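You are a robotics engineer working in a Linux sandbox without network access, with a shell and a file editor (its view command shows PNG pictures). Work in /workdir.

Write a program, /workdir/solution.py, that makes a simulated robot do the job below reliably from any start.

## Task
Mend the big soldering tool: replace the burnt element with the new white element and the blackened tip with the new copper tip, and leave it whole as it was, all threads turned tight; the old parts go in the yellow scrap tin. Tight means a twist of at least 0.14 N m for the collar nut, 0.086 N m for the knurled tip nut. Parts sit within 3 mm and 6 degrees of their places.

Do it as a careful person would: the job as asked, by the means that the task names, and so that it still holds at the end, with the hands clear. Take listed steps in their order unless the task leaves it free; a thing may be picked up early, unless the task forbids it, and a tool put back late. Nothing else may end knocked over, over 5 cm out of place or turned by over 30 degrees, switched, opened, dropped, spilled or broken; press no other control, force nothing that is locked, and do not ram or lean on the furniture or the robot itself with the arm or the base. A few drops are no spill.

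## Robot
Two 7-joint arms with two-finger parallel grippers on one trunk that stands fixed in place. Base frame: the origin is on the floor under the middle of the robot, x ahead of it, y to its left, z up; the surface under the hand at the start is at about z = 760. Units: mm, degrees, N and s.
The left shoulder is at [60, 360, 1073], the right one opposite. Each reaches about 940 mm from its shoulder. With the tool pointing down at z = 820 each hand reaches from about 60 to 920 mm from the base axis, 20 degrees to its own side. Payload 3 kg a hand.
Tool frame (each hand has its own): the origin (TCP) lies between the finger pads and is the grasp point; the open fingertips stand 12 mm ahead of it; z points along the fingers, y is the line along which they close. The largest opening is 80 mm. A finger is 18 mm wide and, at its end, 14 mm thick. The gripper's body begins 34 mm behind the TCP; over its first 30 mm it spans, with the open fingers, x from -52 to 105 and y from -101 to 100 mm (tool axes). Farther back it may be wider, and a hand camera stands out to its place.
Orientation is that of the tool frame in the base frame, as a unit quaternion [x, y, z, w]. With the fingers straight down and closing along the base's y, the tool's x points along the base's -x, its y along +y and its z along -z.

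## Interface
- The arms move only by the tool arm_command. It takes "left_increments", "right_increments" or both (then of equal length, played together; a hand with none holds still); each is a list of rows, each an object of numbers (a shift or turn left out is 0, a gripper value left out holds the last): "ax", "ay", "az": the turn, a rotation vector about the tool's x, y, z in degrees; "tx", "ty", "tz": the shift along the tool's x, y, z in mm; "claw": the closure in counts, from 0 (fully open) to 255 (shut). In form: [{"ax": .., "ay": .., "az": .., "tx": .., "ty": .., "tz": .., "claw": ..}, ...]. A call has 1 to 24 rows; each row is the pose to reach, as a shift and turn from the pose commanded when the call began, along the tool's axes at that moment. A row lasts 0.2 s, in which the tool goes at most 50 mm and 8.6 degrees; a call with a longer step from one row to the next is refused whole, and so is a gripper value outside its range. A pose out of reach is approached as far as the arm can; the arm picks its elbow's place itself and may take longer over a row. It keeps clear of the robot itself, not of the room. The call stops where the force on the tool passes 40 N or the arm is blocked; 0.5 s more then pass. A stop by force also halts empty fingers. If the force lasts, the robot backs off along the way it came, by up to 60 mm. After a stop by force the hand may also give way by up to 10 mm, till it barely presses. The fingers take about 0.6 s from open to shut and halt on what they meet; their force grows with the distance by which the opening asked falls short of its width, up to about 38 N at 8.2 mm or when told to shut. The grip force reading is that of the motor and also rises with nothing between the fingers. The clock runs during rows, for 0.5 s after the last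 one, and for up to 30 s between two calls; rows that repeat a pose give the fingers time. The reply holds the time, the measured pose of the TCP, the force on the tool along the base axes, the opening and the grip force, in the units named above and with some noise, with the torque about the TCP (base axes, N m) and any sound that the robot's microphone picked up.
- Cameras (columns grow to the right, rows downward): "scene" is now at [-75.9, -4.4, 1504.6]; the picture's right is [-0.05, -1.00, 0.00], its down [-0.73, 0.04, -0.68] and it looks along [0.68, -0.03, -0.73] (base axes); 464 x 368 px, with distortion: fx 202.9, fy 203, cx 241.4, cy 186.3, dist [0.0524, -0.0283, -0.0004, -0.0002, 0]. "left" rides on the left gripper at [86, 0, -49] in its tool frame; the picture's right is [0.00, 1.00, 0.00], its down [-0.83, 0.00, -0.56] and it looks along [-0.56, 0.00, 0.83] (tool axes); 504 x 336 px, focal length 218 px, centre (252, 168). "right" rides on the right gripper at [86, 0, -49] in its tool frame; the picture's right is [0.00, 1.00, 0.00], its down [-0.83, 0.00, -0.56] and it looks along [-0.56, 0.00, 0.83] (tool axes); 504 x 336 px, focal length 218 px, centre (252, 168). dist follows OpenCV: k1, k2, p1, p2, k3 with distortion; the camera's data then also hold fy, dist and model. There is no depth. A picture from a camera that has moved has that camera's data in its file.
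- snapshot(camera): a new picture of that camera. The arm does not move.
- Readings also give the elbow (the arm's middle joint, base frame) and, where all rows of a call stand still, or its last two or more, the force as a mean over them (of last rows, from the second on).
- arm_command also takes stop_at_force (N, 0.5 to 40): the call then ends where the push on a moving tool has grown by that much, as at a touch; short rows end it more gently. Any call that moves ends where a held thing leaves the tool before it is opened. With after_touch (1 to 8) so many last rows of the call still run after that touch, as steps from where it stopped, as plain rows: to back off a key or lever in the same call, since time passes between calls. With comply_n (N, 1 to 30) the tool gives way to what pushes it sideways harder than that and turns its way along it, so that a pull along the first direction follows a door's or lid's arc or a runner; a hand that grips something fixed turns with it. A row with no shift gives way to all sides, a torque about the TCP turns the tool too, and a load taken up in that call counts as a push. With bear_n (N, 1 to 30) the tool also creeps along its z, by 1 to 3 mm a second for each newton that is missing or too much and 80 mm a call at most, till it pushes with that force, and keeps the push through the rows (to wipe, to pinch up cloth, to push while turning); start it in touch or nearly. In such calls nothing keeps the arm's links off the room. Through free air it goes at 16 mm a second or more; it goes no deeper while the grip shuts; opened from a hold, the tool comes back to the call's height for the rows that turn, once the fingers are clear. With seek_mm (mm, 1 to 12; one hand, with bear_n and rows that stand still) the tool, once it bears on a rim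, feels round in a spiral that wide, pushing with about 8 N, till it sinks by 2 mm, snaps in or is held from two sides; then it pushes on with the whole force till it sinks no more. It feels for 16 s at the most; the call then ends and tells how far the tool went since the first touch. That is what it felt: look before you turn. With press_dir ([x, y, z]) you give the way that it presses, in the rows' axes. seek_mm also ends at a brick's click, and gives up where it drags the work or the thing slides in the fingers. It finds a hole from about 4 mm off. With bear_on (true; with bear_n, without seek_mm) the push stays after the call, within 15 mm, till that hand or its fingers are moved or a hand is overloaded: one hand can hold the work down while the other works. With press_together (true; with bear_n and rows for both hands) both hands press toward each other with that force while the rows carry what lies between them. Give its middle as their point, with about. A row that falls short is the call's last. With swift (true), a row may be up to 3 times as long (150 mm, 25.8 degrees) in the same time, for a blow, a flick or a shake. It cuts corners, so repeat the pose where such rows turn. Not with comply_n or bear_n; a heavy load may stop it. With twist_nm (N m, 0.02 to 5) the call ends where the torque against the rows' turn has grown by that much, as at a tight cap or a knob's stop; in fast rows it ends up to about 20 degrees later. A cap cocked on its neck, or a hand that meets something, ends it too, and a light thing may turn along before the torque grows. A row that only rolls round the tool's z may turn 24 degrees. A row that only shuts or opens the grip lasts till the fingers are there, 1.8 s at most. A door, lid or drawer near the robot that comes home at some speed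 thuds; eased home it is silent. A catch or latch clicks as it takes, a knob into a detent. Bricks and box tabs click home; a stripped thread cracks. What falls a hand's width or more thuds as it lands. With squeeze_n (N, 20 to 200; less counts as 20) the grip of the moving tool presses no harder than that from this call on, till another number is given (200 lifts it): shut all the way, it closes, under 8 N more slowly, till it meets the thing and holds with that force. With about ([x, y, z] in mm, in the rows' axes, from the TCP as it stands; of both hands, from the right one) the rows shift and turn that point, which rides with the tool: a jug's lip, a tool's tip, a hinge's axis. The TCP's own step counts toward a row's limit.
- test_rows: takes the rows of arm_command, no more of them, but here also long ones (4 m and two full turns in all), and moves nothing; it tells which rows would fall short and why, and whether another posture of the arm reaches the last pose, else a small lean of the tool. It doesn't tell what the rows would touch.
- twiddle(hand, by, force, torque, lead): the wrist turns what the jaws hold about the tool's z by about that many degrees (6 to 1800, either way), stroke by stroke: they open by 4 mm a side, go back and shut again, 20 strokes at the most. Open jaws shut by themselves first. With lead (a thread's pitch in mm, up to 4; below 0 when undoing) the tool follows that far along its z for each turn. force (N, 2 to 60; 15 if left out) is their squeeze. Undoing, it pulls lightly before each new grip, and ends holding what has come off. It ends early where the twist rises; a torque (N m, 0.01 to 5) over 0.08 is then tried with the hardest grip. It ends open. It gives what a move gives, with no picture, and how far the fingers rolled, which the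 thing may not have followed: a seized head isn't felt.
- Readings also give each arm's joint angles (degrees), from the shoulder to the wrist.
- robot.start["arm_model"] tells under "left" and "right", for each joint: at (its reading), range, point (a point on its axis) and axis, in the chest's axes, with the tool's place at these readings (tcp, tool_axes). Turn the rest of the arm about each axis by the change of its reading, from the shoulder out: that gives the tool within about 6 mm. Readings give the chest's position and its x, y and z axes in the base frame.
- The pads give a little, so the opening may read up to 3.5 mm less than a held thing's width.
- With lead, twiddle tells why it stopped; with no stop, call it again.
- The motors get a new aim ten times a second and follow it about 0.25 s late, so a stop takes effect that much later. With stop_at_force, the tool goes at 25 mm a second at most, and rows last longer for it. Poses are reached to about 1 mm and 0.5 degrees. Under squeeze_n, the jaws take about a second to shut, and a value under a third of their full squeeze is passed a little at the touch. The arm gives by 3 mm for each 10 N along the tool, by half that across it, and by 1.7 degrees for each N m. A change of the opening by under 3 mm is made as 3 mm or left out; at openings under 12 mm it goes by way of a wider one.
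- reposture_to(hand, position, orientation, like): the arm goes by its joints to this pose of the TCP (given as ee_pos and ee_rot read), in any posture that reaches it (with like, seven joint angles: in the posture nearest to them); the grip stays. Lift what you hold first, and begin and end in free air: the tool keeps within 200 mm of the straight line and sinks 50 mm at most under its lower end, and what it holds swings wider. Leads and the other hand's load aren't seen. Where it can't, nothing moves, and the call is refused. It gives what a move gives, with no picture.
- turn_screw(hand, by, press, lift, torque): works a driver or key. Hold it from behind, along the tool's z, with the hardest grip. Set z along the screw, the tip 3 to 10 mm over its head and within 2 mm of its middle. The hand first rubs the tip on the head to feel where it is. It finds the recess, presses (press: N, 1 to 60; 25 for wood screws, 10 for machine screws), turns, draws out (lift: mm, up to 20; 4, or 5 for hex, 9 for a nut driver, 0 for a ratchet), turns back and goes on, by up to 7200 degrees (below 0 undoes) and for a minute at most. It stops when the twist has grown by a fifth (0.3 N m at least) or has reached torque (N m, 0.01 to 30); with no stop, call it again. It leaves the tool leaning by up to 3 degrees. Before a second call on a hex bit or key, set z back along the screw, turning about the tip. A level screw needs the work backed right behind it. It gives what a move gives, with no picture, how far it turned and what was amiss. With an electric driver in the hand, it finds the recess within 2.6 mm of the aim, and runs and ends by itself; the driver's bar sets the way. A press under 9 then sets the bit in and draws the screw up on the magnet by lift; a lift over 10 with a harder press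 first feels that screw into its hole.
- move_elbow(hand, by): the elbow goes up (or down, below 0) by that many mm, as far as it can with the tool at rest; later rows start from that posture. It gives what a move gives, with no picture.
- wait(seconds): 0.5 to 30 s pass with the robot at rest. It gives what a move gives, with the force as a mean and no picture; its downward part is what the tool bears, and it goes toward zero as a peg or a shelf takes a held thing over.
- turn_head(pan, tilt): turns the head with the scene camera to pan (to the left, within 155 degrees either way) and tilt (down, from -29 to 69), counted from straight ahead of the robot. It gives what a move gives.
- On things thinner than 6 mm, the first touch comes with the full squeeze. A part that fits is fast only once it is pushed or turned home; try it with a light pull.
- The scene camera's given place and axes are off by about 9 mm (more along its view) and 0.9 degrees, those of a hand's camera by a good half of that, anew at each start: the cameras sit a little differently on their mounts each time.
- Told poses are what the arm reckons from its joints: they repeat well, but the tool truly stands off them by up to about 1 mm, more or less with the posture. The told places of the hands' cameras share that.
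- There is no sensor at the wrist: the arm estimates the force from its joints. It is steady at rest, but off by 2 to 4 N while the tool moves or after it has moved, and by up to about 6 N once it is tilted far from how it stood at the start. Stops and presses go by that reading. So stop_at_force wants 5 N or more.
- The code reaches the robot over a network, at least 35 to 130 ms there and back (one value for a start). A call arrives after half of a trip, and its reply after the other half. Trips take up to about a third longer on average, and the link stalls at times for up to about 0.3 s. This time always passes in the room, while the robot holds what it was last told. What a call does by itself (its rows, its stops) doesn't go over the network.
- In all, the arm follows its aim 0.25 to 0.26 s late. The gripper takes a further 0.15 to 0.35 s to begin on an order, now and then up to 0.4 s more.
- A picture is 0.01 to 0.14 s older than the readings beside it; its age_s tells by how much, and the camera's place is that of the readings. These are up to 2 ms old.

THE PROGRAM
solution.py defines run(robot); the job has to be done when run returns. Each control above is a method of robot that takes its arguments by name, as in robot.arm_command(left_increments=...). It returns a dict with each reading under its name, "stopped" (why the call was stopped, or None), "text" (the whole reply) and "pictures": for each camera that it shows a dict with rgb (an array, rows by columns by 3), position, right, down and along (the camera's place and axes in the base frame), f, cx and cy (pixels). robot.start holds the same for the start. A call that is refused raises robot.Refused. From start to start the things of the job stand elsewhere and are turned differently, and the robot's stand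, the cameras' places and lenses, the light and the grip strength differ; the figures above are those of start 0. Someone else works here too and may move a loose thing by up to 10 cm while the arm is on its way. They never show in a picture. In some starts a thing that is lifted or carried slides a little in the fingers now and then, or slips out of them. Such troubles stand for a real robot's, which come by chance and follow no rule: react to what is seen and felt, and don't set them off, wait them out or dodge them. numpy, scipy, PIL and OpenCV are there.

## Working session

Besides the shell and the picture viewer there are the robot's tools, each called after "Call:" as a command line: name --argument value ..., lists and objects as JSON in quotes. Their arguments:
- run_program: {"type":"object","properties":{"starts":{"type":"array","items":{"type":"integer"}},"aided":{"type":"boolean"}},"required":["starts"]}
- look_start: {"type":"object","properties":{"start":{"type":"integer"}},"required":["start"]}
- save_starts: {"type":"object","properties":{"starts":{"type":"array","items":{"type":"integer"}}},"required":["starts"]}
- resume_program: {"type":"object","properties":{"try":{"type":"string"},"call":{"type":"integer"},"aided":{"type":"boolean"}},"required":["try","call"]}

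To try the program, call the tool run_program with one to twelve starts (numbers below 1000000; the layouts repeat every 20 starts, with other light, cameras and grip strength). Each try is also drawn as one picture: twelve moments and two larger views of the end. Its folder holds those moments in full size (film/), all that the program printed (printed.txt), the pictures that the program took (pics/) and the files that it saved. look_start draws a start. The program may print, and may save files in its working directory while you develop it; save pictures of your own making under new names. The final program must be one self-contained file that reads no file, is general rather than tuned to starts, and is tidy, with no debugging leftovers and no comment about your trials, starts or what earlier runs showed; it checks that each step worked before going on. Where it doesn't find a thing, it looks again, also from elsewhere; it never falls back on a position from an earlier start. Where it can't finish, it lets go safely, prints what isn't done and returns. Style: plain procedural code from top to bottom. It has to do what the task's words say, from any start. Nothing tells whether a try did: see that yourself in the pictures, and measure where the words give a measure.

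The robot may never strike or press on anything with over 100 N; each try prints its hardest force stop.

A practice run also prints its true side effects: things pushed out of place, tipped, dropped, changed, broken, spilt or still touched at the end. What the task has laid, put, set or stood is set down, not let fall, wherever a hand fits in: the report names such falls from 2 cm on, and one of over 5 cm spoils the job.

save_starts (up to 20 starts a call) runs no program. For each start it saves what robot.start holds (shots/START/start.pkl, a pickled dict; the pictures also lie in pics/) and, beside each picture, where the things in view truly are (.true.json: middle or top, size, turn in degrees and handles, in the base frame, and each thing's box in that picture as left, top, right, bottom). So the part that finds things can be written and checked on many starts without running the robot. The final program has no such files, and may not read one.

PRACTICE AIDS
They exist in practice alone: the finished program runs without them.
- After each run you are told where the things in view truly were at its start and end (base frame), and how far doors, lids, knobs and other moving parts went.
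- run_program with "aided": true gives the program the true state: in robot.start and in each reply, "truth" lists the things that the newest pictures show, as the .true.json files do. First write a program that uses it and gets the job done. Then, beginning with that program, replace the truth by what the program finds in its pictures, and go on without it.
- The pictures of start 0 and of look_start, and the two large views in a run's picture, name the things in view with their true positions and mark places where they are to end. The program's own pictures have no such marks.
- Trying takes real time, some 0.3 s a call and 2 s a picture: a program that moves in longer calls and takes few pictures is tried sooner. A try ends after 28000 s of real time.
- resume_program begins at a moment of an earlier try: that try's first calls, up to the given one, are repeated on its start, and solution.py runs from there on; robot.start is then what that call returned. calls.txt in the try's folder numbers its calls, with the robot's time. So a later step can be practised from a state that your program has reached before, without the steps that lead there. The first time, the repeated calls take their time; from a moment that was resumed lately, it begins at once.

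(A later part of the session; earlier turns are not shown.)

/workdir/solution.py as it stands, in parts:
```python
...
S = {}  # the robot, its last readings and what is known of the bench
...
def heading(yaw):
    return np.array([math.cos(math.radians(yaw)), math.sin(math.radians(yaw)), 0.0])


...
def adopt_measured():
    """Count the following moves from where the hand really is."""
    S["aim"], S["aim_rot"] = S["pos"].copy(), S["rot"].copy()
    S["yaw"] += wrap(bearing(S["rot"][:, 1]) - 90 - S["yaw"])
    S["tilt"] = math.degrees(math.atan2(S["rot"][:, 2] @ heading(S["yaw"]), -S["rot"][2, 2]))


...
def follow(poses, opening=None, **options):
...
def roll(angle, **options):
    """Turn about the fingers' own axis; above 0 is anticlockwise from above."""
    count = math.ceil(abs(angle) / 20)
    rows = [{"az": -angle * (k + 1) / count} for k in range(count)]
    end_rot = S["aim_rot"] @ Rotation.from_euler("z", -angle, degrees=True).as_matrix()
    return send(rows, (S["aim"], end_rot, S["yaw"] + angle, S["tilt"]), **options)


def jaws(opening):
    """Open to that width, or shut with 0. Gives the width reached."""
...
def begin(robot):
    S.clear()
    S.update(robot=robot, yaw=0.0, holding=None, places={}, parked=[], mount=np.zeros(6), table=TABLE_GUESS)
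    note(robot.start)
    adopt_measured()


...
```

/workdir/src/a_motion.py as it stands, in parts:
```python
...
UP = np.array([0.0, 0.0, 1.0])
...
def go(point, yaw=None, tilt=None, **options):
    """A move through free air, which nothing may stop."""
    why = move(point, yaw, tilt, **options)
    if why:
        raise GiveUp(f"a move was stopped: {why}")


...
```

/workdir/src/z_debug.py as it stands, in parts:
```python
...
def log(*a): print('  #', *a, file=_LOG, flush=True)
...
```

```bash
cd /workdir; for s in 43 46 48 52; do grep -B7 -A5 "HELD new element pushed" runs/025_start$s/log.txt | grep -v "^      T" | cut -c1-170; echo; done
```

```text
353 lower<feel_in<build_in p 638.4,-142.2,907 y-10 t0 e -0.6,0.3,0 er 0,0.2,0.2 F -1.6,-2.4,-1 M 0.35,-0.24,0.19 w 8.4 g 33.6 stop_at_force=5
     | stopped in row 5 (right hand): the force on the tool changed by as much as was asked; the commanded pose now l
  # HELD new element down 2.2 [ 1.1 -0.  54.5] true-est [ 0.1 -0.   1.5] tilt 1
354 build_in<transfer<run p 638.5,-142,905.7 y-10 t0 e -0.5,0.5,8.7 er 0.1,-0,0.3 F -7.3,-2.6,15.4 M 0.33,-0.14,0.17 w 8.4 g 34.3 stop_at_force=26
     | heard: snap
  # HELD new element pushed [ 1.1 -0.  54.5] true-est [ 0.4 -0.4  1.2] tilt 1
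355 build_in<transfer<run p 638.5,-142,905.7 y-10 t0 e -0.5,0.5,3.7 er 0.1,-0.1,0.3 F -3.8,-1.2,5.9 M 0.34,-0.29,0.18 w 8.4 g 34.1
356 jaws<release<build_in p 638.1,-142,905.7 y-10 t0 e -0.9,0.5,3.7 er 0.1,-0.5,0.3 F -0.8,-1.6,-2.6 M 0.35,-0.06,0.08 w 24.4 g 0.1
357 look<build_in<transfer p 638.3,-142.8,961.1 y-10 t0 e 0.4,-0.5,-0.2 er 0,0,0.2 F -0.7,0,-1.2 M 0.25,-0.05,0.2 w 24.4 g 0.1
358 snap right look<build_in<transfer

     | stopped in row 4 (right hand): the force on the tool changed by as much as was asked; the commanded pose now l
  # HELD new element down 2.7 [ 0.2  0.  54.9] true-est [ 1.2 -0.8  1.8] tilt 1
367 build_in<transfer<run p 496.2,-69.8,906.5 y-11 t0 e 0.9,-0.6,0 er -0,-0.3,0.4 F -0.7,-0.5,1.9 M -0.12,-0.27,-0.11 w 8.0 g 24.3 stop_at_force=26
     | heard: snap
     | stopped in row 17 (right hand): the force on the tool changed by as much as was asked; the commanded pose now 
  # HELD new element pushed [ 0.2  0.  54.9] true-est [ 1.3 -0.4  1.6] tilt 1
368 build_in<transfer<run p 496,-70.1,906.5 y-11 t0 e 0.7,-0.9,-5 er -0,-0.3,0.4 F 5.9,4,-13.1 M -0.07,-0.46,-0.2 w 8.0 g 23.6
369 jaws<release<build_in p 495.4,-69.7,906.5 y-11 t0 e 0.1,-0.5,-5 er -0,-0.2,0.4 F -1,1.7,2.1 M -0.11,-0.36,-0.14 w 24.0 g 0.0
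370 look<build_in<transfer p 495.4,-69.4,960.8 y-11 t0 e 0.3,-0.2,-0.3 er -0,-0.2,0.4 F 0.5,-0.4,-0.3 M 0.04,-0.05,-0.07 w 24.0 g 0.1

364 lower<feel_in<build_in p 449.3,-151.1,908.3 y35 t0 e 0.5,-0,0 er -0.2,0.2,-0.1 F 0.2,1.1,0.1 M -0.18,-0.03,-0.12 w 8.4 g 22.7 stop_at_force=5
     | stopped in row 3 (right hand): the force on the tool changed by as much as was asked; the commanded pose now l
  # HELD new element down 3.0 [-0.3  0.  55.4] true-est [-0.6 -0.3  1.9] tilt 0
365 build_in<transfer<run p 449.5,-150.4,906.8 y35 t0 e 0.7,0.7,8.5 er -0.1,-0.1,-0.1 F -2.9,-1.7,21.6 M -0.01,0.21,-0.08 w 8.4 g 23.2 stop_at_force=26
     | heard: snap
  # HELD new element pushed [-0.3  0.  55.4] true-est [-0.2  0.2  1.4] tilt 0
366 build_in<transfer<run p 449.4,-150.4,906.8 y35 t0 e 0.6,0.7,3.5 er 0.1,-0.2,-0.1 F 1.2,0.7,8.6 M 0.08,0.07,-0.07 w 8.4 g 22.8
367 jaws<release<build_in p 449.3,-150.4,906.8 y35 t0 e 0.5,0.7,3.5 er 0.1,-0.2,-0.1 F 1.5,-0.9,-0.7 M 0.03,0.13,-0.09 w 24.4 g 0.0
368 look<build_in<transfer p 449.5,-151.4,960.9 y35 t0 e 0.4,-0.5,0 er 0.1,0.1,-0.1 F 1.7,-1.1,0.2 M 0.15,0.22,-0.11 w 24.4 g 0.0
369 snap right look<build_in<transfer
  # BUILT new element -1.3 0.18 true [0.9 0.9 0.1] yaw 14 tilt 0

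355 feel_in<build_in<transfer p 449.8,-51.6,907.8 y35 t0 e -0.1,-0.3,0 er -0,0.1,-0 F 0.8,1,1.3 M 0.25,0.16,-0.03 w 8.3 g 28.8 stop_at_force=5
     | stopped in row 8 (right hand): the force on the tool changed by as much as was asked; the commanded pose now l
  # HELD new element again 2.8 [ 0.2  0.  55.2] true-est [-0.8  0.3  1.6] tilt 1
356 build_in<transfer<run p 449.5,-50.4,906.7 y35 t0 e -0.4,0.9,8.9 er -0.3,0.1,0.1 F -1.7,-0.5,19.5 M 0.09,0.28,0.07 w 8.3 g 29.6 stop_at_force=26
     | heard: snap
  # HELD new element pushed [ 0.2  0.  55.2] true-est [-1.1  0.2  1.5] tilt 0
357 build_in<transfer<run p 449.5,-50.5,906.7 y35 t0 e -0.4,0.8,3.9 er -0.3,0,0.1 F 0.5,3.3,8.8 M 0.18,0.17,0.07 w 8.3 g 28.9
358 jaws<release<build_in p 449.4,-50.4,906.7 y35 t0 e -0.5,0.9,3.9 er -0.3,0,0.1 F 1.1,-0.4,-0.1 M 0.16,0.13,0.04 w 24.5 g 0.1
359 look<build_in<transfer p 449.3,-51.7,960.6 y35 t0 e -1.3,-0.9,-0.2 er -0.2,0.3,0.1 F 0.9,-0.1,-1.8 M 0.08,0.13,0.09 w 24.5 g 0.0
360 snap right look<build_in<transfer
  # BUILT new element 3.2 0.19 true [-0.6  0.8  0.2] yaw 14 tilt 0
```

```bash
cd /workdir; for s in 43 44 48; do awk '/# STEP/{st=$0} /^[0-9]/{c=$1" "$2} /heard/{print st, c, $0}' runs/025_start$s/log.txt; done; grep -n -B3 -A3 " g 0.[0-9]" runs/021_start2/log.txt | head -0; for d in runs/021_*; do echo $d $(cat $d/printed.txt | tail -1 | cut -c1-100); done; grep -n "w 1[0-9].[0-9] g 0\.\|w [0-9].[0-9] g" runs/021_*/log.txt | grep -v "jaws\|grab" | awk '{for(i=1;i<=NF;i++) if($i=="g" && $(i+1)<10) print}' | cut -c1-200 | head
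```

```text
  # STEP take off the tip nut 34 roll<turn_nut<remove_nut      | heard: pop
  # STEP fit the white element 354 build_in<transfer<run      | heard: snap
  # STEP put back barrel, shield and collar 423 settle<feel_in<build_in      | heard: pop
  # STEP put back barrel, shield and collar 425 feel_in<build_in<transfer      | heard: snap
  # STEP put back the tip nut 599 feel_in<build_in<transfer      | heard: pop
  # STEP take off the tip nut 34 jaws<turn_nut<remove_nut      | heard: pop
  # STEP fit the white element 366 build_in<transfer<run      | heard: snap
  # STEP put back the spacer 398 lower<feel_in<build_in      | heard: pop
  # STEP tighten the collar nut 505 jaws<tighten_collar<run      | heard: snap
  # STEP tighten the collar nut 510 swing<tighten_collar<run      | heard: pop
  # STEP take off the tip nut 36 jaws<turn_nut<remove_nut      | heard: pop
  # STEP fit the white element 365 build_in<transfer<run      | heard: snap
  # STEP tighten the collar nut 501 swing<tighten_collar<run      | heard: pop
runs/021_start0
runs/021_start1 FAIL slips
runs/021_start10
runs/021_start11
runs/021_start3 FAIL lost
runs/021_start4
runs/021_start5
runs/021_start7 FAIL lost
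runs/021_start0/log.txt:129:95 put<job<run p 431.4,-190.4,794.8 y-10 t0 e -0.2,0.1,0.2 er 0.1,0.1,0.2 F 0.7,-0.4,0.3 M 0.15,0.08,-0.05 w 19.3 g 0.0 stop_at_force=6grep: runs/021_start2/log.txt: No such file or directory
```

```bash
cd /workdir; cat > dev/sounds.py <<'E'
import sys,re,glob
for d in sorted(sum([glob.glob('/workdir/runs/%s*'%a) for a in sys.argv[1:]],[])):
    print(d[-11:]); c=''; el={}
    for l in open(d+'/log.txt'):
        if re.match(r'\d',l): c=l
        if 'heard' in l:
            m=re.match(r'(\d+) (\S+) p (\S+).* F (\S+) M (\S+) w (\S+)',c)
            print('   ',l.split(':')[1].strip(),*m.groups(), c.split(' g ')[1].split()[1:], el)
        for m in re.finditer(r'(white|burnt)\S*:(\S+)',l): el[m[1]]=m[2]
E
python3 dev/sounds.py 024 025 021_start0 021_start4 021_start1[01] | cut -c1-250
```

```text
/021_start0
    pop 15 roll<job<run 567,-140.5,948.4 -5.3,-2.4,25.2 -0.01,-0.01,0.1 19.3 ['bear_n=25'] {'white': '658,-92,760-826/45/0'}
    snap 385 jaws<job<run 565.2,-143.2,878 0.9,-0.3,-0.3 -0.12,0.2,0.13 54.5 [] {'white': '566,-141,851-917/-14/0', 'burnt': '511,-53,758-782/144/94'}
    pop 442 jaws<job<run 566.3,-140.7,951.9 -0.1,-0.9,-0.5 0.08,-0.05,0.03 32.3 [] {'white': '566,-141,850-916/-13/0', 'burnt': '511,-53,758-782/144/94'}
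021_start10
    pop 15 roll<job<run 531.6,-34.5,948.2 -2.8,-2.8,25.5 -0.41,0.02,0.08 19.6 ['bear_n=25'] {'white': '622,14,760-826/45/0'}
    snap 291 put<job<run 530.4,-35.3,905.5 -2,0.2,0.6 -0.31,-0.19,0.23 8.4 ['stop_at_force=20'] {'white': '531,-35,851-917/45/0', 'burnt': '549,83,759-781/-100/93'}
    pop 305 put<job<run 528.8,-34.7,903.4 -0.7,1.2,-0.1 -0.09,-0.03,0.23 28.2 ['stop_at_force=6'] {'white': '530,-35,850-916/45/0', 'burnt': '549,83,759-781/-100/93'}
021_start11
    pop 15 roll<job<run 532,-176.7,948.2 -3.6,-1.7,25.1 -0.08,-0.06,-0.05 19.5 ['bear_n=25'] {'white': '622,-127,760-826/45/0'}
    snap 271 put<job<run 530.1,-176.8,905.2 -3.3,-2.6,14.8 0,0.01,-0.06 8.4 ['stop_at_force=20'] {'white': '530,-177,851-917/45/0', 'burnt': '561,-36,759-781/-139/94'}
    pop 429 roll<job<run 531.3,-176.8,952.5 -7.9,-1.5,5.5 0.1,-0.04,-0.04 19.4 ['bear_n=8'] {'white': '530,-177,850-916/45/0', 'burnt': '561,-36,759-781/-139/94'}
/021_start4
    pop 14 jaws<job<run 601,-105.9,949.2 -0.4,0.2,0.4 0.06,-0.07,0.17 19.5 [] {'white': '693,-57,760-826/45/0'}
    snap 291 put<job<run 601.1,-106.7,905.2 -2.4,-3,14.4 -0.01,0.16,0.05 8.6 ['stop_at_force=20'] {'white': '601,-106,851-917/46/0', 'burnt': '635,37,759-781/-138/94'}
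    pop 393 swing<job<run 604.1,-107.5,878.8 -0.5,-2.2,-0.2 -0.01,-0.19,-0.18 54.2 [] {'white': '601,-106,850-916/46/0', 'burnt': '635,37,759-781/-138/94'}
024_start21
    pop 37 roll<turn_nut<remove_nut 495.4,-69.5,948.4 -3.5,-4.6,25.2 0.03,0.2,-0.06 19.4 ['bear_n=25'] {'white': '587,-21,760-826/45/0'}
    snap 383 build_in<transfer<run 497.4,-70.9,903.3 1.1,0.3,1.9 0.06,0.27,0.02 8.4 ['stop_at_force=26'] {'white': '495,-71,851-917/-31/0', 'burnt': '532,69,758-782/-109/94'}
    pop 541 swing<tighten_collar<run 495.3,-70.9,877.7 0,0.4,0.7 0.09,-0.13,0 38.2 ['twist_nm=0.6'] {'white': '495,-71,850-916/-31/0', 'burnt': '532,69,758-782/-109/94'}
    snap 542 jaws<tighten_collar<run 495.5,-71,878 0.6,0.5,2.4 0.07,-0.2,-0.02 54.1 [] {'white': '494,-71,850-916/-31/1', 'burnt': '532,69,758-782/-109/94'}
    pop 642 build_in<transfer<run 494.5,-68.3,951.2 1.8,0.2,2.4 0.02,0.21,-0.02 19.9 ['bear_n=8', 'seek_mm=3'] {'white': '495,-71,850-916/-31/0', 'burnt': '532,69,758-782/-109/94'}
024_start22
    pop 35 roll<turn_nut<remove_nut 451.9,-48.7,948.8 -0.9,-0.5,26.5 -0.11,-0.01,-0.07 19.4 ['bear_n=25'] {'white': '480,50,760-826/90/0'}
025_start40
    pop 36 jaws<turn_nut<remove_nut 565,-142.4,950.4 1,-0.6,0.8 -0.02,0.16,0.15 19.6 [] {'white': '658,-92,760-826/45/0'}
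    snap 37 roll<turn_nut<remove_nut 566.4,-141.8,949.1 -5,-3.5,25.9 0.03,0.04,0.07 19.2 ['bear_n=25'] {'white': '658,-92,760-826/45/0'}
    pop 38 jaws<turn_nut<remove_nut 567.1,-141.9,948.4 -0.6,-1.5,1 0.01,-0.07,0.07 32.2 [] {'white': '658,-92,760-826/45/0'}
025_start43
    pop 34 roll<turn_nut<remove_nut 638.6,-141.4,948.7 -11,-4.5,23.2 0.13,-0.13,-0.02 19.3 ['bear_n=25'] {'white': '728,-92,760-826/45/0'}
    snap 354 build_in<transfer<run 638.5,-142,905.7 -7.3,-2.6,15.4 0.33,-0.14,0.17 8.4 ['stop_at_force=26'] {'white': '637,-142,851-918/-31/1', 'burnt': '718,8,760-780/167/94'}
    pop 423 settle<feel_in<build_in 639.1,-143.8,946.1 1.2,-1.5,-3.6 0.22,0.19,0.14 12.6 [] {'white': '636,-141,850-916/-31/0', 'burnt': '718,8,760-780/167/94'}
    snap 425 feel_in<build_in<transfer 638.6,-141.9,933.9 0,-1.4,-0.1 0.16,-0.06,0.13 12.6 ['stop_at_force=5'] {'white': '637,-141,850-916/-31/0', 'burnt': '718,8,760-780/167/94'}
    pop 599 feel_in<build_in<transfer 637.5,-142.3,952.6 -0.8,0.4,0.8 0.13,-0.17,0.18 19.6 ['bear_n=8', 'seek_mm=3'] {'white': '637,-141,850-916/-31/0', 'burnt': '718,8,760-780/167/94'}
025_start44
    pop 34 jaws<turn_nut<remove_nut 601.3,-105.2,947.6 0.3,-0.6,2 0.07,0.11,-0.2 19.8 [] {'white': '693,-57,760-826/45/0'}
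    snap 366 build_in<transfer<run 601.6,-105.7,903.8 -3.7,-6.3,21.8 0.12,0.13,0 8.4 ['stop_at_force=26'] {'white': '601,-105,851-918/-30/1', 'burnt': '639,39,758-782/62/94'}
    pop 398 lower<feel_in<build_in 600.6,-105,896.1 0.3,-0.1,1.8 0.01,0.2,-0.08 28.2 ['stop_at_force=6'] {'white': '601,-106,850-916/-31/0', 'burnt': '639,39,758-782/62/94'}
    snap 505 jaws<tighten_collar<run 600.5,-111.2,876.8 0.5,-0.6,2.8 -0.1,0.16,0.04 54.2 [] {'white': '601,-106,851-917/-77/0', 'burnt': '639,39,758-782/62/94'}
    pop 510 swing<tighten_collar<run 604,-107.8,876.9 0.4,-0.3,4.1 0.07,-0.03,0.07 54.2 [] {'white': '601,-106,850-916/-77/0', 'burnt': '639,39,758-782/62/94'}
025_start45
    pop 36 jaws<turn_nut<remove_nut 530.9,-34.2,948.9 -0.6,-0.7,-1.4 -0.11,-0.23,-0.07 19.9 [] {'white': '622,14,760-826/45/0'}
025_start46
    pop 36 jaws<turn_nut<remove_nut 494.7,-69.1,949.2 -1.4,1.8,-0.8 -0.11,-0.24,-0.04 19.7 [] {'white': '587,-21,760-826/45/0'}
    snap 367 build_in<transfer<run 496.2,-69.8,906.5 -0.7,-0.5,1.9 -0.12,-0.27,-0.11 8.0 ['stop_at_force=26'] {'white': '495,-70,851-918/-47/1', 'burnt': '499,48,758-782/-119/94'}
    pop 398 lower<feel_in<build_in 495.3,-68.7,923.1 -1,0.7,-0.1 -0.06,-0.18,-0.03 28.6 ['stop_at_force=6'] {'white': '495,-71,850-916/-47/0', 'burnt': '499,48,758-782/-119/94'}
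    snap 401 feel_in<build_in<transfer 495.2,-69.3,895.4 -0.9,-1,0.6 0.07,-0.03,-0.02 28.6 ['bear_n=8', 'seek_mm=3'] {'white': '495,-70,850-916/-47/2', 'burnt': '499,48,758-782/-119/94'}
    pop 402 feel_in<build_in<transfer 495.7,-68.3,900.3 0.3,-0.3,0.6 0.11,-0.07,-0.14 28.6 [] {'white': '495,-71,850-916/-47/0', 'burnt': '499,48,758-782/-119/94'}
025_start47
    pop 35 jaws<turn_nut<remove_nut 567.5,-141.8,948 -1.4,0.2,1.2 -0.1,-0.1,0.07 32.4 [] {'white': '658,-92,760-826/45/0'}
025_start48
    pop 36 jaws<turn_nut<remove_nut 449.3,-150.9,948.1 1.7,-0.4,0.6 -0.12,0.17,-0.07 20.2 [] {'white': '480,-50,760-826/90/0'}
    snap 365 build_in<transfer<run 449.5,-150.4,906.8 -2.9,-1.7,21.6 -0.01,0.21,-0.08 8.4 ['stop_at_force=26'] {'white': '450,-151,851-918/14/0', 'burnt': '415,76,759-781/-1/93'}
    pop 501 swing<tighten_collar<run 450.1,-153.1,878.3 -1.4,-0.6,-1.9 0.08,-0.06,-0.2 39.2 ['twist_nm=0.6'] {'white': '450,-150,850-916/14/0', 'burnt': '415,76,759-781/-1/93'}
025_start52
    pop 37 roll<turn_nut<remove_nut 451.5,-49.3,948.4 -5.6,-2.7,24.5 0,-0.04,-0.08 19.4 ['bear_n=25'] {'white': '480,50,760-826/90/0'}
    snap 356 build_in<transfer<run 449.5,-50.4,906.7 -1.7,-0.5,19.5 0.09,0.28,0.07 8.3 ['stop_at_force=26'] {'white': '450,-51,851-918/14/1', 'burnt': '365,74,758-782/-161/94'}
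    pop 491 swing<tighten_collar<run 452.3,-52.1,878.2 1.6,0,2.2 0.34,0.15,0.05 39.2 ['twist_nm=0.6'] {'white': '450,-50,850-916/14/0', 'burnt': '365,74,758-782/-161/94'}
```

```bash
cd /workdir
sed -n 366,376p runs/025_start48/calls.txt; grep -n "^36[5-9] " runs/025_start48/log.txt | cut -c1-120; head -3 runs/025_start48/calls.txt; ls dev; grep SURVEY runs/025_start48/log.txt
```

```text
366 523.5 s arm_command
367 524.6 s arm_command
368 528.6 s arm_command
369 529.7 s arm_command
370 531.1 s arm_command
371 532.4 s arm_command
372 532.5 s snapshot
373 533.5 s arm_command
374 534.2 s arm_command
375 537.1 s arm_command
376 538.7 s arm_command
546:365 build_in<transfer<run p 449.5,-150.4,906.8 y35 t0 e 0.7,0.7,8.5 er -0.1,-0.1,-0.1 F -2.9,-1.7,21.6 M -0.01,0.21,
550:366 build_in<transfer<run p 449.4,-150.4,906.8 y35 t0 e 0.6,0.7,3.5 er 0.1,-0.2,-0.1 F 1.2,0.7,8.6 M 0.08,0.07,-0.07
551:367 jaws<release<build_in p 449.3,-150.4,906.8 y35 t0 e 0.5,0.7,3.5 er 0.1,-0.2,-0.1 F 1.5,-0.9,-0.7 M 0.03,0.13,-0.
552:368 look<build_in<transfer p 449.5,-151.4,960.9 y35 t0 e 0.4,-0.5,0 er 0.1,0.1,-0.1 F 1.7,-1.1,0.2 M 0.15,0.22,-0.11
553:369 snap right look<build_in<transfer
1 2.4 s arm_command
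2 2.4 s snapshot
3 4.4 s arm_command
aided1.py
aided2.py
aided3.py
build.sh
cal1.py
cal2.py
final.py
k1.py
k2.py
kin.py
last.sh
layouts.py
lib.py
lib0.py
lib1.py
lib2.py
lib3.py
mock.py
mont.py
mounts.pkl
parts.pkl
slides.py
sounds.py
t1.py
t2.py
t3.py
t4.py
vload.py
  # SURVEY [-7.  -2.4 -1.9  0.5 -0.  -0.3] table 759.9 axis [ 449.1 -150.9  850. ] 0.37 nut 928.4807615046007 ahead 0.4 leaflet 107.4 97 {'new tip': array([477.1, -14.9, 759.9]), 'new element': array([479.4, -50.8, 759.9])} 0.36 [419.1  51.1 759.9] 0.49 911
```

```bash
cd /workdir; cat > dev/exp.sh <<'E'
#!/bin/bash
cd /workdir; cat src/[a-y]_*.py src/z_debug.py $1 > solution.py; python3 -m py_compile solution.py && rm -rf __pycache__
E
chmod +x dev/exp.sh; cat > dev/exp1.py <<'E'

def run(robot):
    begin(robot); S['yaw']=35; adopt_measured(); S['axis']=np.array([449.3,-150.6,850]); S['table']=760
    def steps(d,n,tag):
        log(tag)
        for k in range(n):
            p=S['aim']+np.array(d,float); follow([(p,S['yaw'],0)]*3)
            if 'heard' in S['reply']['text']: return True
    def relax(): follow([(S['pos'].copy(),S['yaw'],0)]*3)
    home=S['aim'].copy()
    steps((0,0,-1),18,'push'); relax()
    steps((0,0,1),18,'pull'); steps((0,0,1),2,'pull more')
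    steps((0,0,-1),22,'push2'); relax()
    h=S['aim'].copy()
    for d in (heading(35),heading(125)):
        steps(0.5*d,10,'side'); log('back'); follow([(h,S['yaw'],0)]*3)
        steps((0,0,1),4,'pull'); steps((0,0,-1),22,'push3'); log('back'); follow([(h,S['yaw'],0)]*3)
    log('twist')
    for k in range(5): roll(4)
    for k in range(5): roll(-4)
    jaws(24)
E
dev/exp.sh dev/exp1.py
```

```text
(no output)
```

Call:
resume_program --try "025_start48" --call 367 --aided true

```text
start 48: the program ran to its end; ended at 648 s after 111 calls; force stops 0; side effects: none; picture: runs/026_start48/film.png
truly, at the start (base frame, mm): steel barrel middle [450.0, -150.0, 907.0], turned -90.0 degrees; vented heat shield middle [450.0, -150.0, 894.0], turned -90.0 degrees; copper tip middle [480.0, -10.0, 790.0], turned 90.0 degrees; tip sleeve middle [450.0, -150.0, 949.0], turned -90.0 degrees; white element middle [480.0, -50.0, 793.0], turned 90.0 degrees; collar nut middle [450.0, -150.0, 867.0], turned -90.0 degrees; knurled tip nut middle [450.0, -150.0, 936.0], turned -90.0 degrees; blackened tip middle [450.0, -150.0, 951.0], turned -90.0 degrees; scrap top [421.0, 60.0, 764.0], turned 89.0 degrees; dispenser cold tap lever middle [651.0, 125.0, 1021.0], turned to -0.0 degrees (shut 0.0, open 25.0); dispenser hot tap lever middle [651.0, 235.0, 1021.0], turned to -0.0 degrees (shut 0.0, open 25.0); white water dispenser middle [768.0, 180.0, 1056.0], turned 90.0 degrees; soldering tool leaflet middle [654.0, -177.0, 888.0], turned -90.0 degrees
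truly, at the end (base frame, mm): ceramic spacer middle [366.0, -222.0, 768.0], turned -75.0 degrees; steel barrel middle [495.0, -290.0, 791.0], turned -76.0 degrees; vented heat shield middle [495.0, -289.0, 778.0], turned -72.0 degrees; copper tip middle [480.0, -10.0, 790.0], turned 90.0 degrees; tip sleeve middle [425.0, -261.0, 769.0], turned -76.0 degrees; white element middle [450.0, -149.0, 884.0], turned 13.0 degrees; collar nut middle [495.0, -289.0, 776.0], turned 95.0 degrees; knurled tip nut middle [390.0, -281.0, 768.0], turned 79.0 degrees; burnt element middle [415.0, 76.0, 770.0], turned -1.0 degrees; blackened tip middle [427.0, 67.0, 769.0], turned -3.0 degrees; scrap top [421.0, 60.0, 764.0], turned 89.0 degrees; soldering tool leaflet middle [654.0, -177.0, 888.0], turned -90.0 degrees; yellow scrap tin middle [421.0, 60.0, 771.0], turned 89.0 degrees; dispenser hot tap lever middle [651.0, 235.0, 1021.0], turned to -0.0 degrees (shut 0.0, open 25.0); dispenser cold tap lever middle [651.0, 125.0, 1021.0], turned to -0.0 degrees (shut 0.0, open 25.0)
truly, parts that move: dispenser cold tap lever turns from 0 (shut) to 25 (open) degrees: -0 at the start, -0 to -0 on the way, -0 at the end; dispenser hot tap lever turns from 0 (shut) to 25 (open) degrees: -0 at the start, -0 to -0 on the way, -0 at the end
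```

```bash
cd /workdir; cat > dev/short.py <<'E'
import sys,re
for l in open(sys.argv[1]):
    m=re.match(r'(\d+) (\S+) p (\S+) (\S+) (\S+) e (\S+) er (\S+) F (\S+) M (\S+) w (\S+) g (\S+)(.*)',l)
    if m: print(m[1],m[3],'e',m[6],'F',m[8],'M',m[9],'w',m[10],m[12])
    elif l.startswith('      T'):
        k=[x for x in l.split() if x.startswith(tuple(sys.argv[2:]))]
        if k: print('     ',*k)
    else: print(l.rstrip()[:70])
E
python3 dev/short.py runs/026_start48/log.txt white
```

```text
  # push
1 449.4,-150.9,908.1 e 0.2,0.1,0.9 F 0.4,0.7,3.3 M -0.14,0.02,-0.14 w 8.4 
      white:450,-150,851-917/14/0
2 449.7,-150.6,908 e 0.5,0.4,1.8 F 0,0.5,5.6 M -0.15,0.04,-0.13 w 8.4 
3 449.2,-150.7,907.9 e 0,0.3,2.7 F 0.9,0.3,7.6 M -0.15,0.08,-0.14 w 8.4 
4 449.6,-150.9,907.9 e 0.4,0.1,3.7 F -0.6,1,10.1 M -0.07,0.14,-0.1 w 8.4 
      white:450,-150,851-917/14/1
5 449.6,-150.5,907.8 e 0.4,0.5,4.6 F -0.2,0,12.4 M -0.17,0.09,-0.09 w 8.4 
      white:450,-150,851-917/14/0
6 449.2,-150.6,906.9 e 0,0.4,4.7 F -1,2.7,14.5 M -0.21,0.14,-0.09 w 8.4 
     | heard: snap
      white:450,-150,850-916/14/0
7 449.2,-150.4,906.9 e 0,0.2,0 F 2,2,1.8 M -0.18,0.18,-0.07 w 8.4 
  # pull
8 449.2,-150.5,906.9 e 0,0.1,-1 F 2.5,4.5,-1.1 M -0.16,0.15,-0.06 w 8.4 
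9 449.1,-150.5,906.9 e -0.1,0.1,-2 F 3.5,5.1,-3.7 M -0.14,0.15,-0.06 w 8.4 
10 449.1,-150.5,906.9 e -0.1,0.1,-3 F 4.3,5.5,-6.3 M -0.13,0.13,-0.06 w 8.4 
11 449,-150.6,906.9 e -0.2,0,-4 F 5.2,6,-9 M -0.14,0.13,-0.07 w 8.4 
12 449,-150.6,906.9 e -0.2,0,-5 F 6.1,6.5,-11.5 M -0.14,0.14,-0.08 w 8.4 
13 448.9,-150.6,906.9 e -0.3,0,-6 F 7,6.9,-14.1 M -0.14,0.14,-0.08 w 8.4 
14 449,-150.7,914 e -0.2,-0.1,0.1 F 1.9,0,-0.5 M -0.07,0.29,-0.07 w 8.4 
     | heard: pop
      white:450,-150,857-923/14/0
  # pull more
15 449.1,-150.4,914.8 e -0.1,0.2,-0.1 F 1.7,0.1,-0.1 M -0.09,0.18,-0.16 w 8.4 
      white:450,-150,858-924/14/0
16 449,-150.4,915.8 e -0.2,0.2,-0.1 F 1.6,0.3,-1.1 M -0.18,0.15,-0.17 w 8.4 
      white:450,-150,859-925/14/0
  # push2
17 449.1,-150.4,914.9 e -0.1,0.2,0 F 0.6,-1.3,-0.5 M 0.04,0.06,-0.1 w 8.4 
      white:450,-150,858-924/14/0
18 448.9,-150.6,913.6 e -0.3,0,-0.3 F 1.2,-0.5,-0.7 M -0.03,0.03,-0.02 w 8.4 
      white:450,-150,857-923/14/0
19 448.9,-150.5,912.7 e -0.3,0.1,-0.2 F 1.8,-1.1,0.7 M -0.02,0.08,-0.03 w 8.4 
      white:450,-150,856-922/14/0
20 449.1,-150.7,911.5 e -0.1,-0.1,-0.4 F 1.5,0,1.5 M -0.16,0.04,-0.03 w 8.4 
      white:450,-150,855-921/14/0
21 448.9,-150.6,910.6 e -0.3,0,-0.3 F 1.6,-0.2,0.8 M -0.15,0.07,-0.02 w 8.4 
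      white:450,-150,854-920/14/0
22 449.1,-150.4,909.6 e -0.1,0.2,-0.3 F 1.4,0,0.4 M -0.09,0.09,-0.03 w 8.4 
      white:450,-150,853-919/14/0
23 448.8,-150.8,908.7 e -0.4,-0.2,-0.2 F 1.4,0.2,0.7 M -0.14,0.06,-0.05 w 8.4 
      white:450,-150,852-918/14/0
24 448.9,-150.7,908.2 e -0.3,-0.1,0.3 F 0.3,1.9,2.4 M -0.36,-0.06,0 w 8.4 
      white:450,-150,851-917/14/0
25 449,-150.7,908.2 e -0.2,-0.1,1.3 F 0,1.9,3.7 M -0.37,-0.06,0 w 8.4 
26 449.4,-150.3,908 e 0.2,0.3,2.1 F -0.5,1.6,6.1 M -0.37,-0.03,0 w 8.4 
27 449.6,-150.7,908 e 0.4,-0.1,3.1 F -0.6,2.3,9 M -0.35,0.11,-0.03 w 8.4 
28 449.4,-150.4,907.9 e 0.2,0.2,4 F 1.1,1.6,10.6 M -0.38,0.12,-0.06 w 8.4 
29 449.6,-150.5,907.9 e 0.4,0.1,5 F -0.9,1.6,12.8 M -0.23,0.01,-0.07 w 8.4 
30 449.1,-150.3,906.9 e -0.1,0.3,5 F -0.8,0,14.8 M -0.21,0.19,-0.05 w 8.4 
     | heard: snap
      white:450,-150,850-916/13/0
31 449.2,-150.3,906.9 e 0.1,0,0 F 1,1.1,2.6 M -0.15,0.07,-0.03 w 8.4 
  # side
32 449.2,-150.3,906.9 e -0.3,-0.3,0 F 0.6,1.1,2.1 M -0.14,0.08,-0.03 w 8.4 
33 449.1,-150.3,906.9 e -0.8,-0.6,0 F 0.5,1,2 M -0.13,0.07,-0.03 w 8.4 
34 449.2,-150.3,906.9 e -1.1,-0.9,0 F -2.2,0.4,2.7 M -0.14,0.08,-0.04 w 8.4 
35 449.2,-150.2,906.9 e -1.5,-1,0 F -2.4,-2.2,3 M -0.16,0.09,-0.04 w 8.4 
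36 449.4,-150.1,906.9 e -1.7,-1.2,0 F -4.8,-3.1,3.6 M -0.13,0.14,-0.04 w 8.4 
37 449.4,-150.1,906.9 e -2.2,-1.5,0 F -4.8,-3,3.7 M -0.13,0.12,-0.05 w 8.4 
38 449.4,-150.1,906.9 e -2.6,-1.8,0 F -4.7,-2.9,3.6 M -0.12,0.11,-0.05 w 8.4 
39 449.6,-150,906.9 e -2.8,-2,0 F -7.6,-4,4.5 M -0.07,0.15,-0.06 w 8.4 
40 449.6,-149.9,906.9 e -3.2,-2.2,0 F -7.9,-6.7,4.7 M -0.08,0.13,-0.03 w 8.4 
      white:450,-150,850-916/13/1
41 450,-149.9,907 e -3.2,-2.5,0.1 F -7.8,-6.6,4.7 M -0.07,0.12,-0.06 w 8.4 
  # back
42 449.5,-150.3,907 e 0.4,0,0.1 F 3.2,0.4,0.3 M 0.26,0.04,-0.05 w 8.4 
      white:450,-150,850-916/13/0
  # pull
43 449.6,-150.2,907 e 0.5,0.1,-0.9 F 1.9,-1.5,-1.9 M 0.24,0.05,-0.05 w 8.4 
44 449.3,-150.1,907 e 0.2,0.2,-1.9 F 4.4,-1.6,-4.6 M 0.26,0,-0.01 w 8.4 
45 449.3,-150.1,907 e 0.2,0.2,-2.9 F 1.7,-2.1,-7.7 M 0.25,0.02,0 w 8.4 
46 449.3,-150.2,907 e 0.2,0.1,-3.9 F 1.4,-2.1,-11.1 M 0.25,0.03,-0.01 w 8.4 
  # push3
47 449.4,-150.2,907 e 0.3,0.1,-2.9 F 0.7,-2.3,-8.3 M 0.23,0.05,0 w 8.4 
48 449.4,-150.2,907.1 e 0.3,0.1,-1.8 F 0.5,-2.5,-5.1 M 0.22,0.07,-0.01 w 8.4 
49 449.4,-150.1,907.1 e 0.3,0.2,-0.8 F 0.5,-2.5,-1.8 M 0.21,0.07,-0.03 w 8.4 
50 449.4,-150.1,907.1 e 0.3,0.2,0.2 F 0.5,-2.7,1.5 M 0.21,0.07,-0.03 w 8.4 
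51 449.5,-150.1,907.1 e 0.4,0.2,1.2 F 0,-3,4.3 M 0.2,0.09,-0.02 w 8.4 
52 449.5,-150,907.1 e 0.4,0.3,2.2 F -0.7,-3.4,6.8 M 0.19,0.12,-0.01 w 8.4 
53 449.4,-150,907.1 e 0.3,0.3,3.2 F 1.2,-3.2,8.6 M 0.2,0.09,-0.03 w 8.4 
54 449.6,-150.1,907.1 e 0.5,0.2,4.2 F -2,-1.3,11.9 M 0.16,0.15,-0.03 w 8.4 
55 449.6,-149.9,907 e 0.5,0.4,5.1 F -0.2,-3.4,13.9 M 0.13,0.15,-0.04 w 8.4 
56 449.7,-150,907 e 0.6,0.3,6.1 F -0.9,-1.9,16.3 M 0.17,0.16,-0.04 w 8.4 
57 449.7,-150,907 e 0.6,0.3,7.1 F -1.9,-1.9,18.7 M 0.15,0.15,-0.04 w 8.4 
58 449.8,-150,907 e 0.7,0.3,8.1 F -2.8,-2.5,21.3 M 0.15,0.15,-0.04 w 8.4 
59 449.8,-149.9,907 e 0.7,0.4,9.1 F -3.7,-3,23.8 M 0.15,0.15,-0.05 w 8.4 
60 449.6,-150,906.7 e 0.5,0.3,9.8 F -4.7,-3.6,26.3 M 0.16,0.15,-0.05 w 8.4 
61 449.7,-149.9,906.7 e 0.6,0.4,10.8 F -5.5,-4.1,29 M 0.17,0.13,-0.04 w 8.4 
62 449.9,-149.8,906.4 e 0.8,0.5,11.5 F -7.4,-5,30.7 M 0.23,0.01,-0.04 w 8.4 
63 450.4,-149.7,904.2 e 1.3,0.6,10.3 F -5,-1.4,25.5 M -0.02,0,-0.11 w 8.4 
64 450.3,-149.7,904.1 e 1.2,0.6,11.2 F -3.1,-1.8,26 M -0.04,-0.01,-0.11 w 8.4 
65 450.3,-149.6,904.1 e 1.2,0.7,12.2 F -3.8,-2.3,28.5 M -0.05,0.01,-0.12 w 8.4 
66 450.6,-149.3,902.3 e 1.5,1,11.4 F -2.4,-1.7,26.9 M 0.02,0.05,-0.07 w 8.4 
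67 450.7,-149.3,902.2 e 1.6,1,12.3 F -3.5,-2.5,29.2 M 0,0.06,-0.07 w 8.4 
68 450.6,-149.1,900.5 e 1.5,1.2,11.6 F -1.3,-1.2,26.8 M -0.16,0.18,-0.1 w 8.4 
  # back
69 449,-150.4,906.6 e -0.1,-0.1,-0.3 F 3.1,1.9,-0.1 M -0.06,0.06,-0.19 w 8.4 
     | heard: pop
      white:449,-151,856-923/13/2
  # side
70 449,-150.4,906.5 e 0.2,-0.5,-0.4 F 2.9,1.7,0.8 M -0.08,0.07,-0.19 w 8.4 
71 448.9,-150.4,906.5 e 0.4,-0.9,-0.4 F 2.7,1.6,0.7 M -0.09,0.09,-0.2 w 8.4 
72 448.3,-149.9,906.4 e 0.1,-0.8,-0.5 F 4.3,-0.4,-1 M -0.09,0.07,-0.25 w 8.4 
      white:449,-150,856-922/13/2
73 448.2,-149.7,906.4 e 0.2,-1,-0.5 F 4.2,-0.4,-1.2 M -0.09,0.08,-0.25 w 8.4 
      white:448,-150,856-923/13/2
74 447.9,-149.4,906.4 e 0.2,-1.1,-0.5 F 4.9,-1.4,-0.6 M -0.15,0.01,-0.24 w 8.4 
75 447.7,-149.4,906.6 e 0.3,-1.6,-0.3 F 4.6,-1.2,-0.5 M -0.14,0.03,-0.23 w 8.4 
76 447.4,-149.2,906.6 e 0.3,-1.8,-0.3 F 5.3,-1.8,-0.6 M -0.16,-0.01,-0.24 w 8.4 
      white:448,-150,856-923/13/3
77 447.5,-148.7,906.7 e 0.7,-1.7,-0.2 F 5.8,-4.1,-0.7 M -0.22,0.02,-0.22 w 8.4 
78 447.4,-148.6,906.7 e 0.9,-2,-0.2 F 5.7,-4,-0.7 M -0.2,0.03,-0.21 w 8.4 
      white:448,-150,856-923/12/3
79 447.3,-148.5,906.8 e 1.1,-2.3,-0.1 F 6.3,-4.8,-0.9 M -0.24,0,-0.22 w 8.4 
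      white:448,-149,856-923/12/3
  # back
80 448.8,-150.6,906.5 e -0.3,-0.3,-0.4 F 0.8,0.8,-1.2 M 0.04,0.26,-0.05 w 8.3 
      white:449,-151,856-923/12/2
  # pull
81 448.9,-150.6,907.4 e -0.2,-0.3,-0.5 F 0.6,0,-1.8 M -0.09,0.16,-0.1 w 8.3 
      white:449,-151,857-923/12/2
82 448.9,-150.4,908.6 e -0.2,-0.1,-0.3 F 1.6,0.1,-1.4 M -0.09,0.28,-0.11 w 8.3 
      white:449,-151,858-924/12/2
83 448.8,-150.7,909.7 e -0.3,-0.4,-0.2 F 0.7,-0.5,-0.7 M -0.04,0.15,-0.14 w 8.3 
      white:449,-151,859-925/12/2
84 449.1,-150.8,910.5 e 0,-0.5,-0.4 F 0.6,0.1,-1.6 M -0.15,0.09,-0.18 w 8.3 
      white:449,-151,860-926/12/2
  # push3
85 448.9,-150.7,909.4 e -0.2,-0.4,-0.5 F 0.1,0.4,1.7 M -0.19,0,-0.18 w 8.3 
      white:449,-151,859-925/12/2
86 448.9,-150.6,908.3 e -0.2,-0.3,-0.6 F 0.8,0.3,1.2 M -0.22,0.03,-0.11 w 8.3 
      white:449,-151,858-924/12/2
87 449,-150.8,907.3 e -0.1,-0.5,-0.6 F -0.5,0,0.5 M -0.15,-0.13,-0.11 w 8.3 
      white:449,-151,857-923/12/2
88 449,-150.7,906.8 e -0.1,-0.4,-0.1 F 0.2,0.2,-0.2 M -0.05,0.07,-0.03 w 8.3 
      white:449,-151,856-923/12/2
89 448.9,-150.9,905.7 e -0.2,-0.6,-0.2 F 0.7,-0.3,0.1 M -0.02,0.09,-0.04 w 8.3 
      white:449,-151,855-922/12/2
90 448.8,-150.8,904.3 e -0.3,-0.5,-0.6 F 2.1,-0.3,1.1 M 0.01,0.17,-0.03 w 8.3 
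      white:449,-151,854-921/12/2
91 448.8,-150.8,903.6 e -0.3,-0.5,-0.3 F 1.1,0.4,1.2 M -0.1,0.02,0.05 w 8.3 
      white:449,-151,853-920/12/2
92 449,-150.7,902.5 e -0.1,-0.4,-0.4 F 1.1,0.5,1.2 M -0.16,0.03,0.03 w 8.3 
      white:449,-151,852-918/12/2
93 449.1,-150.8,901.8 e 0,-0.5,-0.1 F 1.3,-0.4,3 M -0.04,0.1,0.02 w 8.3 
      white:449,-151,851-918/12/2
94 449.2,-150.7,901.8 e 0.1,-0.4,0.9 F 1.1,-0.5,4.7 M -0.04,0.12,0.03 w 8.3 
95 449.5,-150.6,901.7 e 0.4,-0.3,1.8 F 0.5,-0.9,6.9 M -0.04,0.11,0.03 w 8.3 
96 449.6,-150.3,901.6 e 0.5,0,2.7 F -0.3,-1.5,10 M -0.07,0.22,0.02 w 8.3 
      white:450,-151,851-918/12/2
97 449.4,-150.2,901.5 e 0.3,0.1,3.6 F 0,-1,11.3 M -0.1,0.06,-0.02 w 8.3 
      white:449,-150,851-917/11/2
98 449.3,-150.1,901.4 e 0.2,0.2,4.5 F -0.3,-1.4,13.9 M -0.12,0.07,-0.03 w 8.3 
99 449.9,-149.8,900.5 e 0.8,0.5,4.6 F -0.5,1,14.2 M -0.14,0.18,-0.05 w 8.3 
     | heard: snap
      white:449,-150,850-916/11/1
  # back
100 448.8,-150.8,906.6 e -0.3,-0.5,-0.3 F 1.9,0.1,-1.5 M 0.11,0.03,-0.19 w 8.3 
     | heard: pop
      white:449,-151,856-923/11/2
  # twist
101 448.7,-150.9,906.4 e -0.4,-0.6,-0.5 F 0.2,0.2,-1.9 M -0.11,0.01,-0.1 w 8.3 
      white:449,-151,856-922/15/2
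102 448.7,-150.9,906.4 e -0.4,-0.6,-0.5 F 0.5,0,1 M -0.1,0.05,-0.03 w 8.3 
      white:449,-151,856-922/19/2
103 448.8,-150.8,906.3 e -0.3,-0.5,-0.6 F 1.9,-0.2,-1.6 M -0.13,0.09,-0.17 w 8.3 
      white:449,-151,856-922/23/2
104 448.8,-150.8,906.3 e -0.3,-0.5,-0.6 F 1,0,-0.3 M -0.07,0.11,-0.11 w 8.3 
      white:449,-151,856-922/27/2
105 448.9,-150.7,906.2 e -0.2,-0.4,-0.7 F 0.1,-0.3,-0.1 M -0.07,-0.01,-0.05 w 8.3 
      white:449,-151,855-922/31/2
106 448.8,-150.9,906.6 e -0.3,-0.6,-0.3 F 1.8,0.1,-0.3 M -0.18,0.12,0.03 w 8.3 
      white:449,-151,856-923/27/2
107 448.9,-150.9,906.5 e -0.2,-0.6,-0.4 F 1.1,0.5,-0.3 M -0.04,0.12,-0.21 w 8.3 
      white:449,-151,856-922/23/2
108 448.8,-150.9,906.5 e -0.3,-0.6,-0.4 F 1.3,0.9,-1.2 M -0.04,0.18,-0.1 w 8.3 
      white:449,-151,856-922/19/2
109 448.8,-150.9,906.4 e -0.3,-0.6,-0.5 F 1.1,-0.7,-1.7 M 0,0.05,-0.14 w 8.3 
      white:449,-151,856-922/15/2
110 448.9,-150.9,906.3 e -0.2,-0.6,-0.6 F 0.8,0.5,-0.4 M 0.01,0.08,-0.08 w 8.3 
      white:449,-151,856-922/11/2
111 448.9,-150.9,906.3 e -0.2,-0.6,-0.6 F 0.7,0.3,-0.2 M 0,0.07,-0.08 w 24.4 
      white:450,-150,851-918/13/1
```

```bash
cd /workdir; cat > dev/exp1.py <<'E'

def run(robot):
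    begin(robot); S['yaw']=35; adopt_measured(); S['axis']=np.array([449.3,-150.6,850]); S['table']=760
    def steps(d,n,tag,dy=0,dt=0):
        log(tag)
        for k in range(n):
            p=S['aim']+np.array(d,float); follow([(p,S['yaw']+dy,S['tilt']+dt)]*3)
            if 'heard' in S['reply']['text']: return True
    def relax(): follow([(S['pos'].copy(),S['yaw'],S['tilt'])]*3)
    def reseat():
        log('back'); follow([(h,35,0)]*3); jaws(24); jaws(0); follow([(h-8*UP,35,0)]*3); follow([(h,35,0)]*3)
    steps((0,0,-3),6,'push'); relax()
    h=S['aim'].copy()
    steps(0*UP,6,'twist',dy=1.5); reseat()
    steps(1.5*heading(35),8,'side x'); reseat()
    steps(1.5*heading(125),8,'side y'); reseat()
    jaws(24); go(h+30*UP); jaws(0); go(h+30*UP+20*heading(35)); go(h+14*UP+20*heading(35)); go(h+14*UP+15*heading(35))
    steps(-1*heading(35),14,'poke'); go(h+14*UP+20*heading(35)); go(h+50*UP)
E
dev/exp.sh dev/exp1.py
```

```text
(no output)
```

Call:
resume_program --try "025_start48" --call 367 --aided true

```text
start 48: the program ran to its end; ended at 596 s after 63 calls; force stops 0; side effects: none; picture: runs/027_start48/film.png
truly, at the start (base frame, mm): steel barrel middle [450.0, -150.0, 907.0], turned -90.0 degrees; vented heat shield middle [450.0, -150.0, 894.0], turned -90.0 degrees; copper tip middle [480.0, -10.0, 790.0], turned 90.0 degrees; tip sleeve middle [450.0, -150.0, 949.0], turned -90.0 degrees; white element middle [480.0, -50.0, 793.0], turned 90.0 degrees; collar nut middle [450.0, -150.0, 867.0], turned -90.0 degrees; knurled tip nut middle [450.0, -150.0, 936.0], turned -90.0 degrees; blackened tip middle [450.0, -150.0, 951.0], turned -90.0 degrees; scrap top [421.0, 60.0, 764.0], turned 89.0 degrees;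 dispenser cold tap lever middle [651.0, 125.0, 1021.0], turned to -0.0 degrees (shut 0.0, open 25.0); dispenser hot tap lever middle [651.0, 235.0, 1021.0], turned to -0.0 degrees (shut 0.0, open 25.0); white water dispenser middle [768.0, 180.0, 1056.0], turned 90.0 degrees; soldering tool leaflet middle [654.0, -177.0, 888.0], turned -90.0 degrees
truly, at the end (base frame, mm): ceramic spacer middle [366.0, -222.0, 768.0], turned -75.0 degrees; steel barrel middle [495.0, -290.0, 791.0], turned -76.0 degrees; vented heat shield middle [495.0, -289.0, 778.0], turned -72.0 degrees; copper tip middle [480.0, -10.0, 790.0], turned 90.0 degrees; tip sleeve middle [425.0, -261.0, 769.0], turned -76.0 degrees; white element middle [450.0, -150.0, 884.0], turned 18.0 degrees; collar nut middle [495.0, -289.0, 776.0], turned 95.0 degrees; knurled tip nut middle [390.0, -281.0, 768.0], turned 79.0 degrees; burnt element middle [415.0, 76.0, 770.0], turned -1.0 degrees; blackened tip middle [427.0, 67.0, 769.0], turned -3.0 degrees; scrap top [421.0, 60.0, 764.0], turned 89.0 degrees; soldering tool leaflet middle [654.0, -177.0, 888.0], turned -90.0 degrees; yellow scrap tin middle [421.0, 60.0, 771.0], turned 89.0 degrees; dispenser cold tap lever middle [651.0, 125.0, 1021.0], turned to -0.0 degrees (shut 0.0, open 25.0); dispenser hot tap lever middle [651.0, 235.0, 1021.0], turned to -0.0 degrees (shut 0.0, open 25.0)
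truly, parts that move: dispenser cold tap lever turns from 0 (shut) to 25 (open) degrees: -0 at the start, -0 to -0 on the way, -0 at the end; dispenser hot tap lever turns from 0 (shut) to 25 (open) degrees: -0 at the start, -0 to -0 on the way, -0 at the end
```

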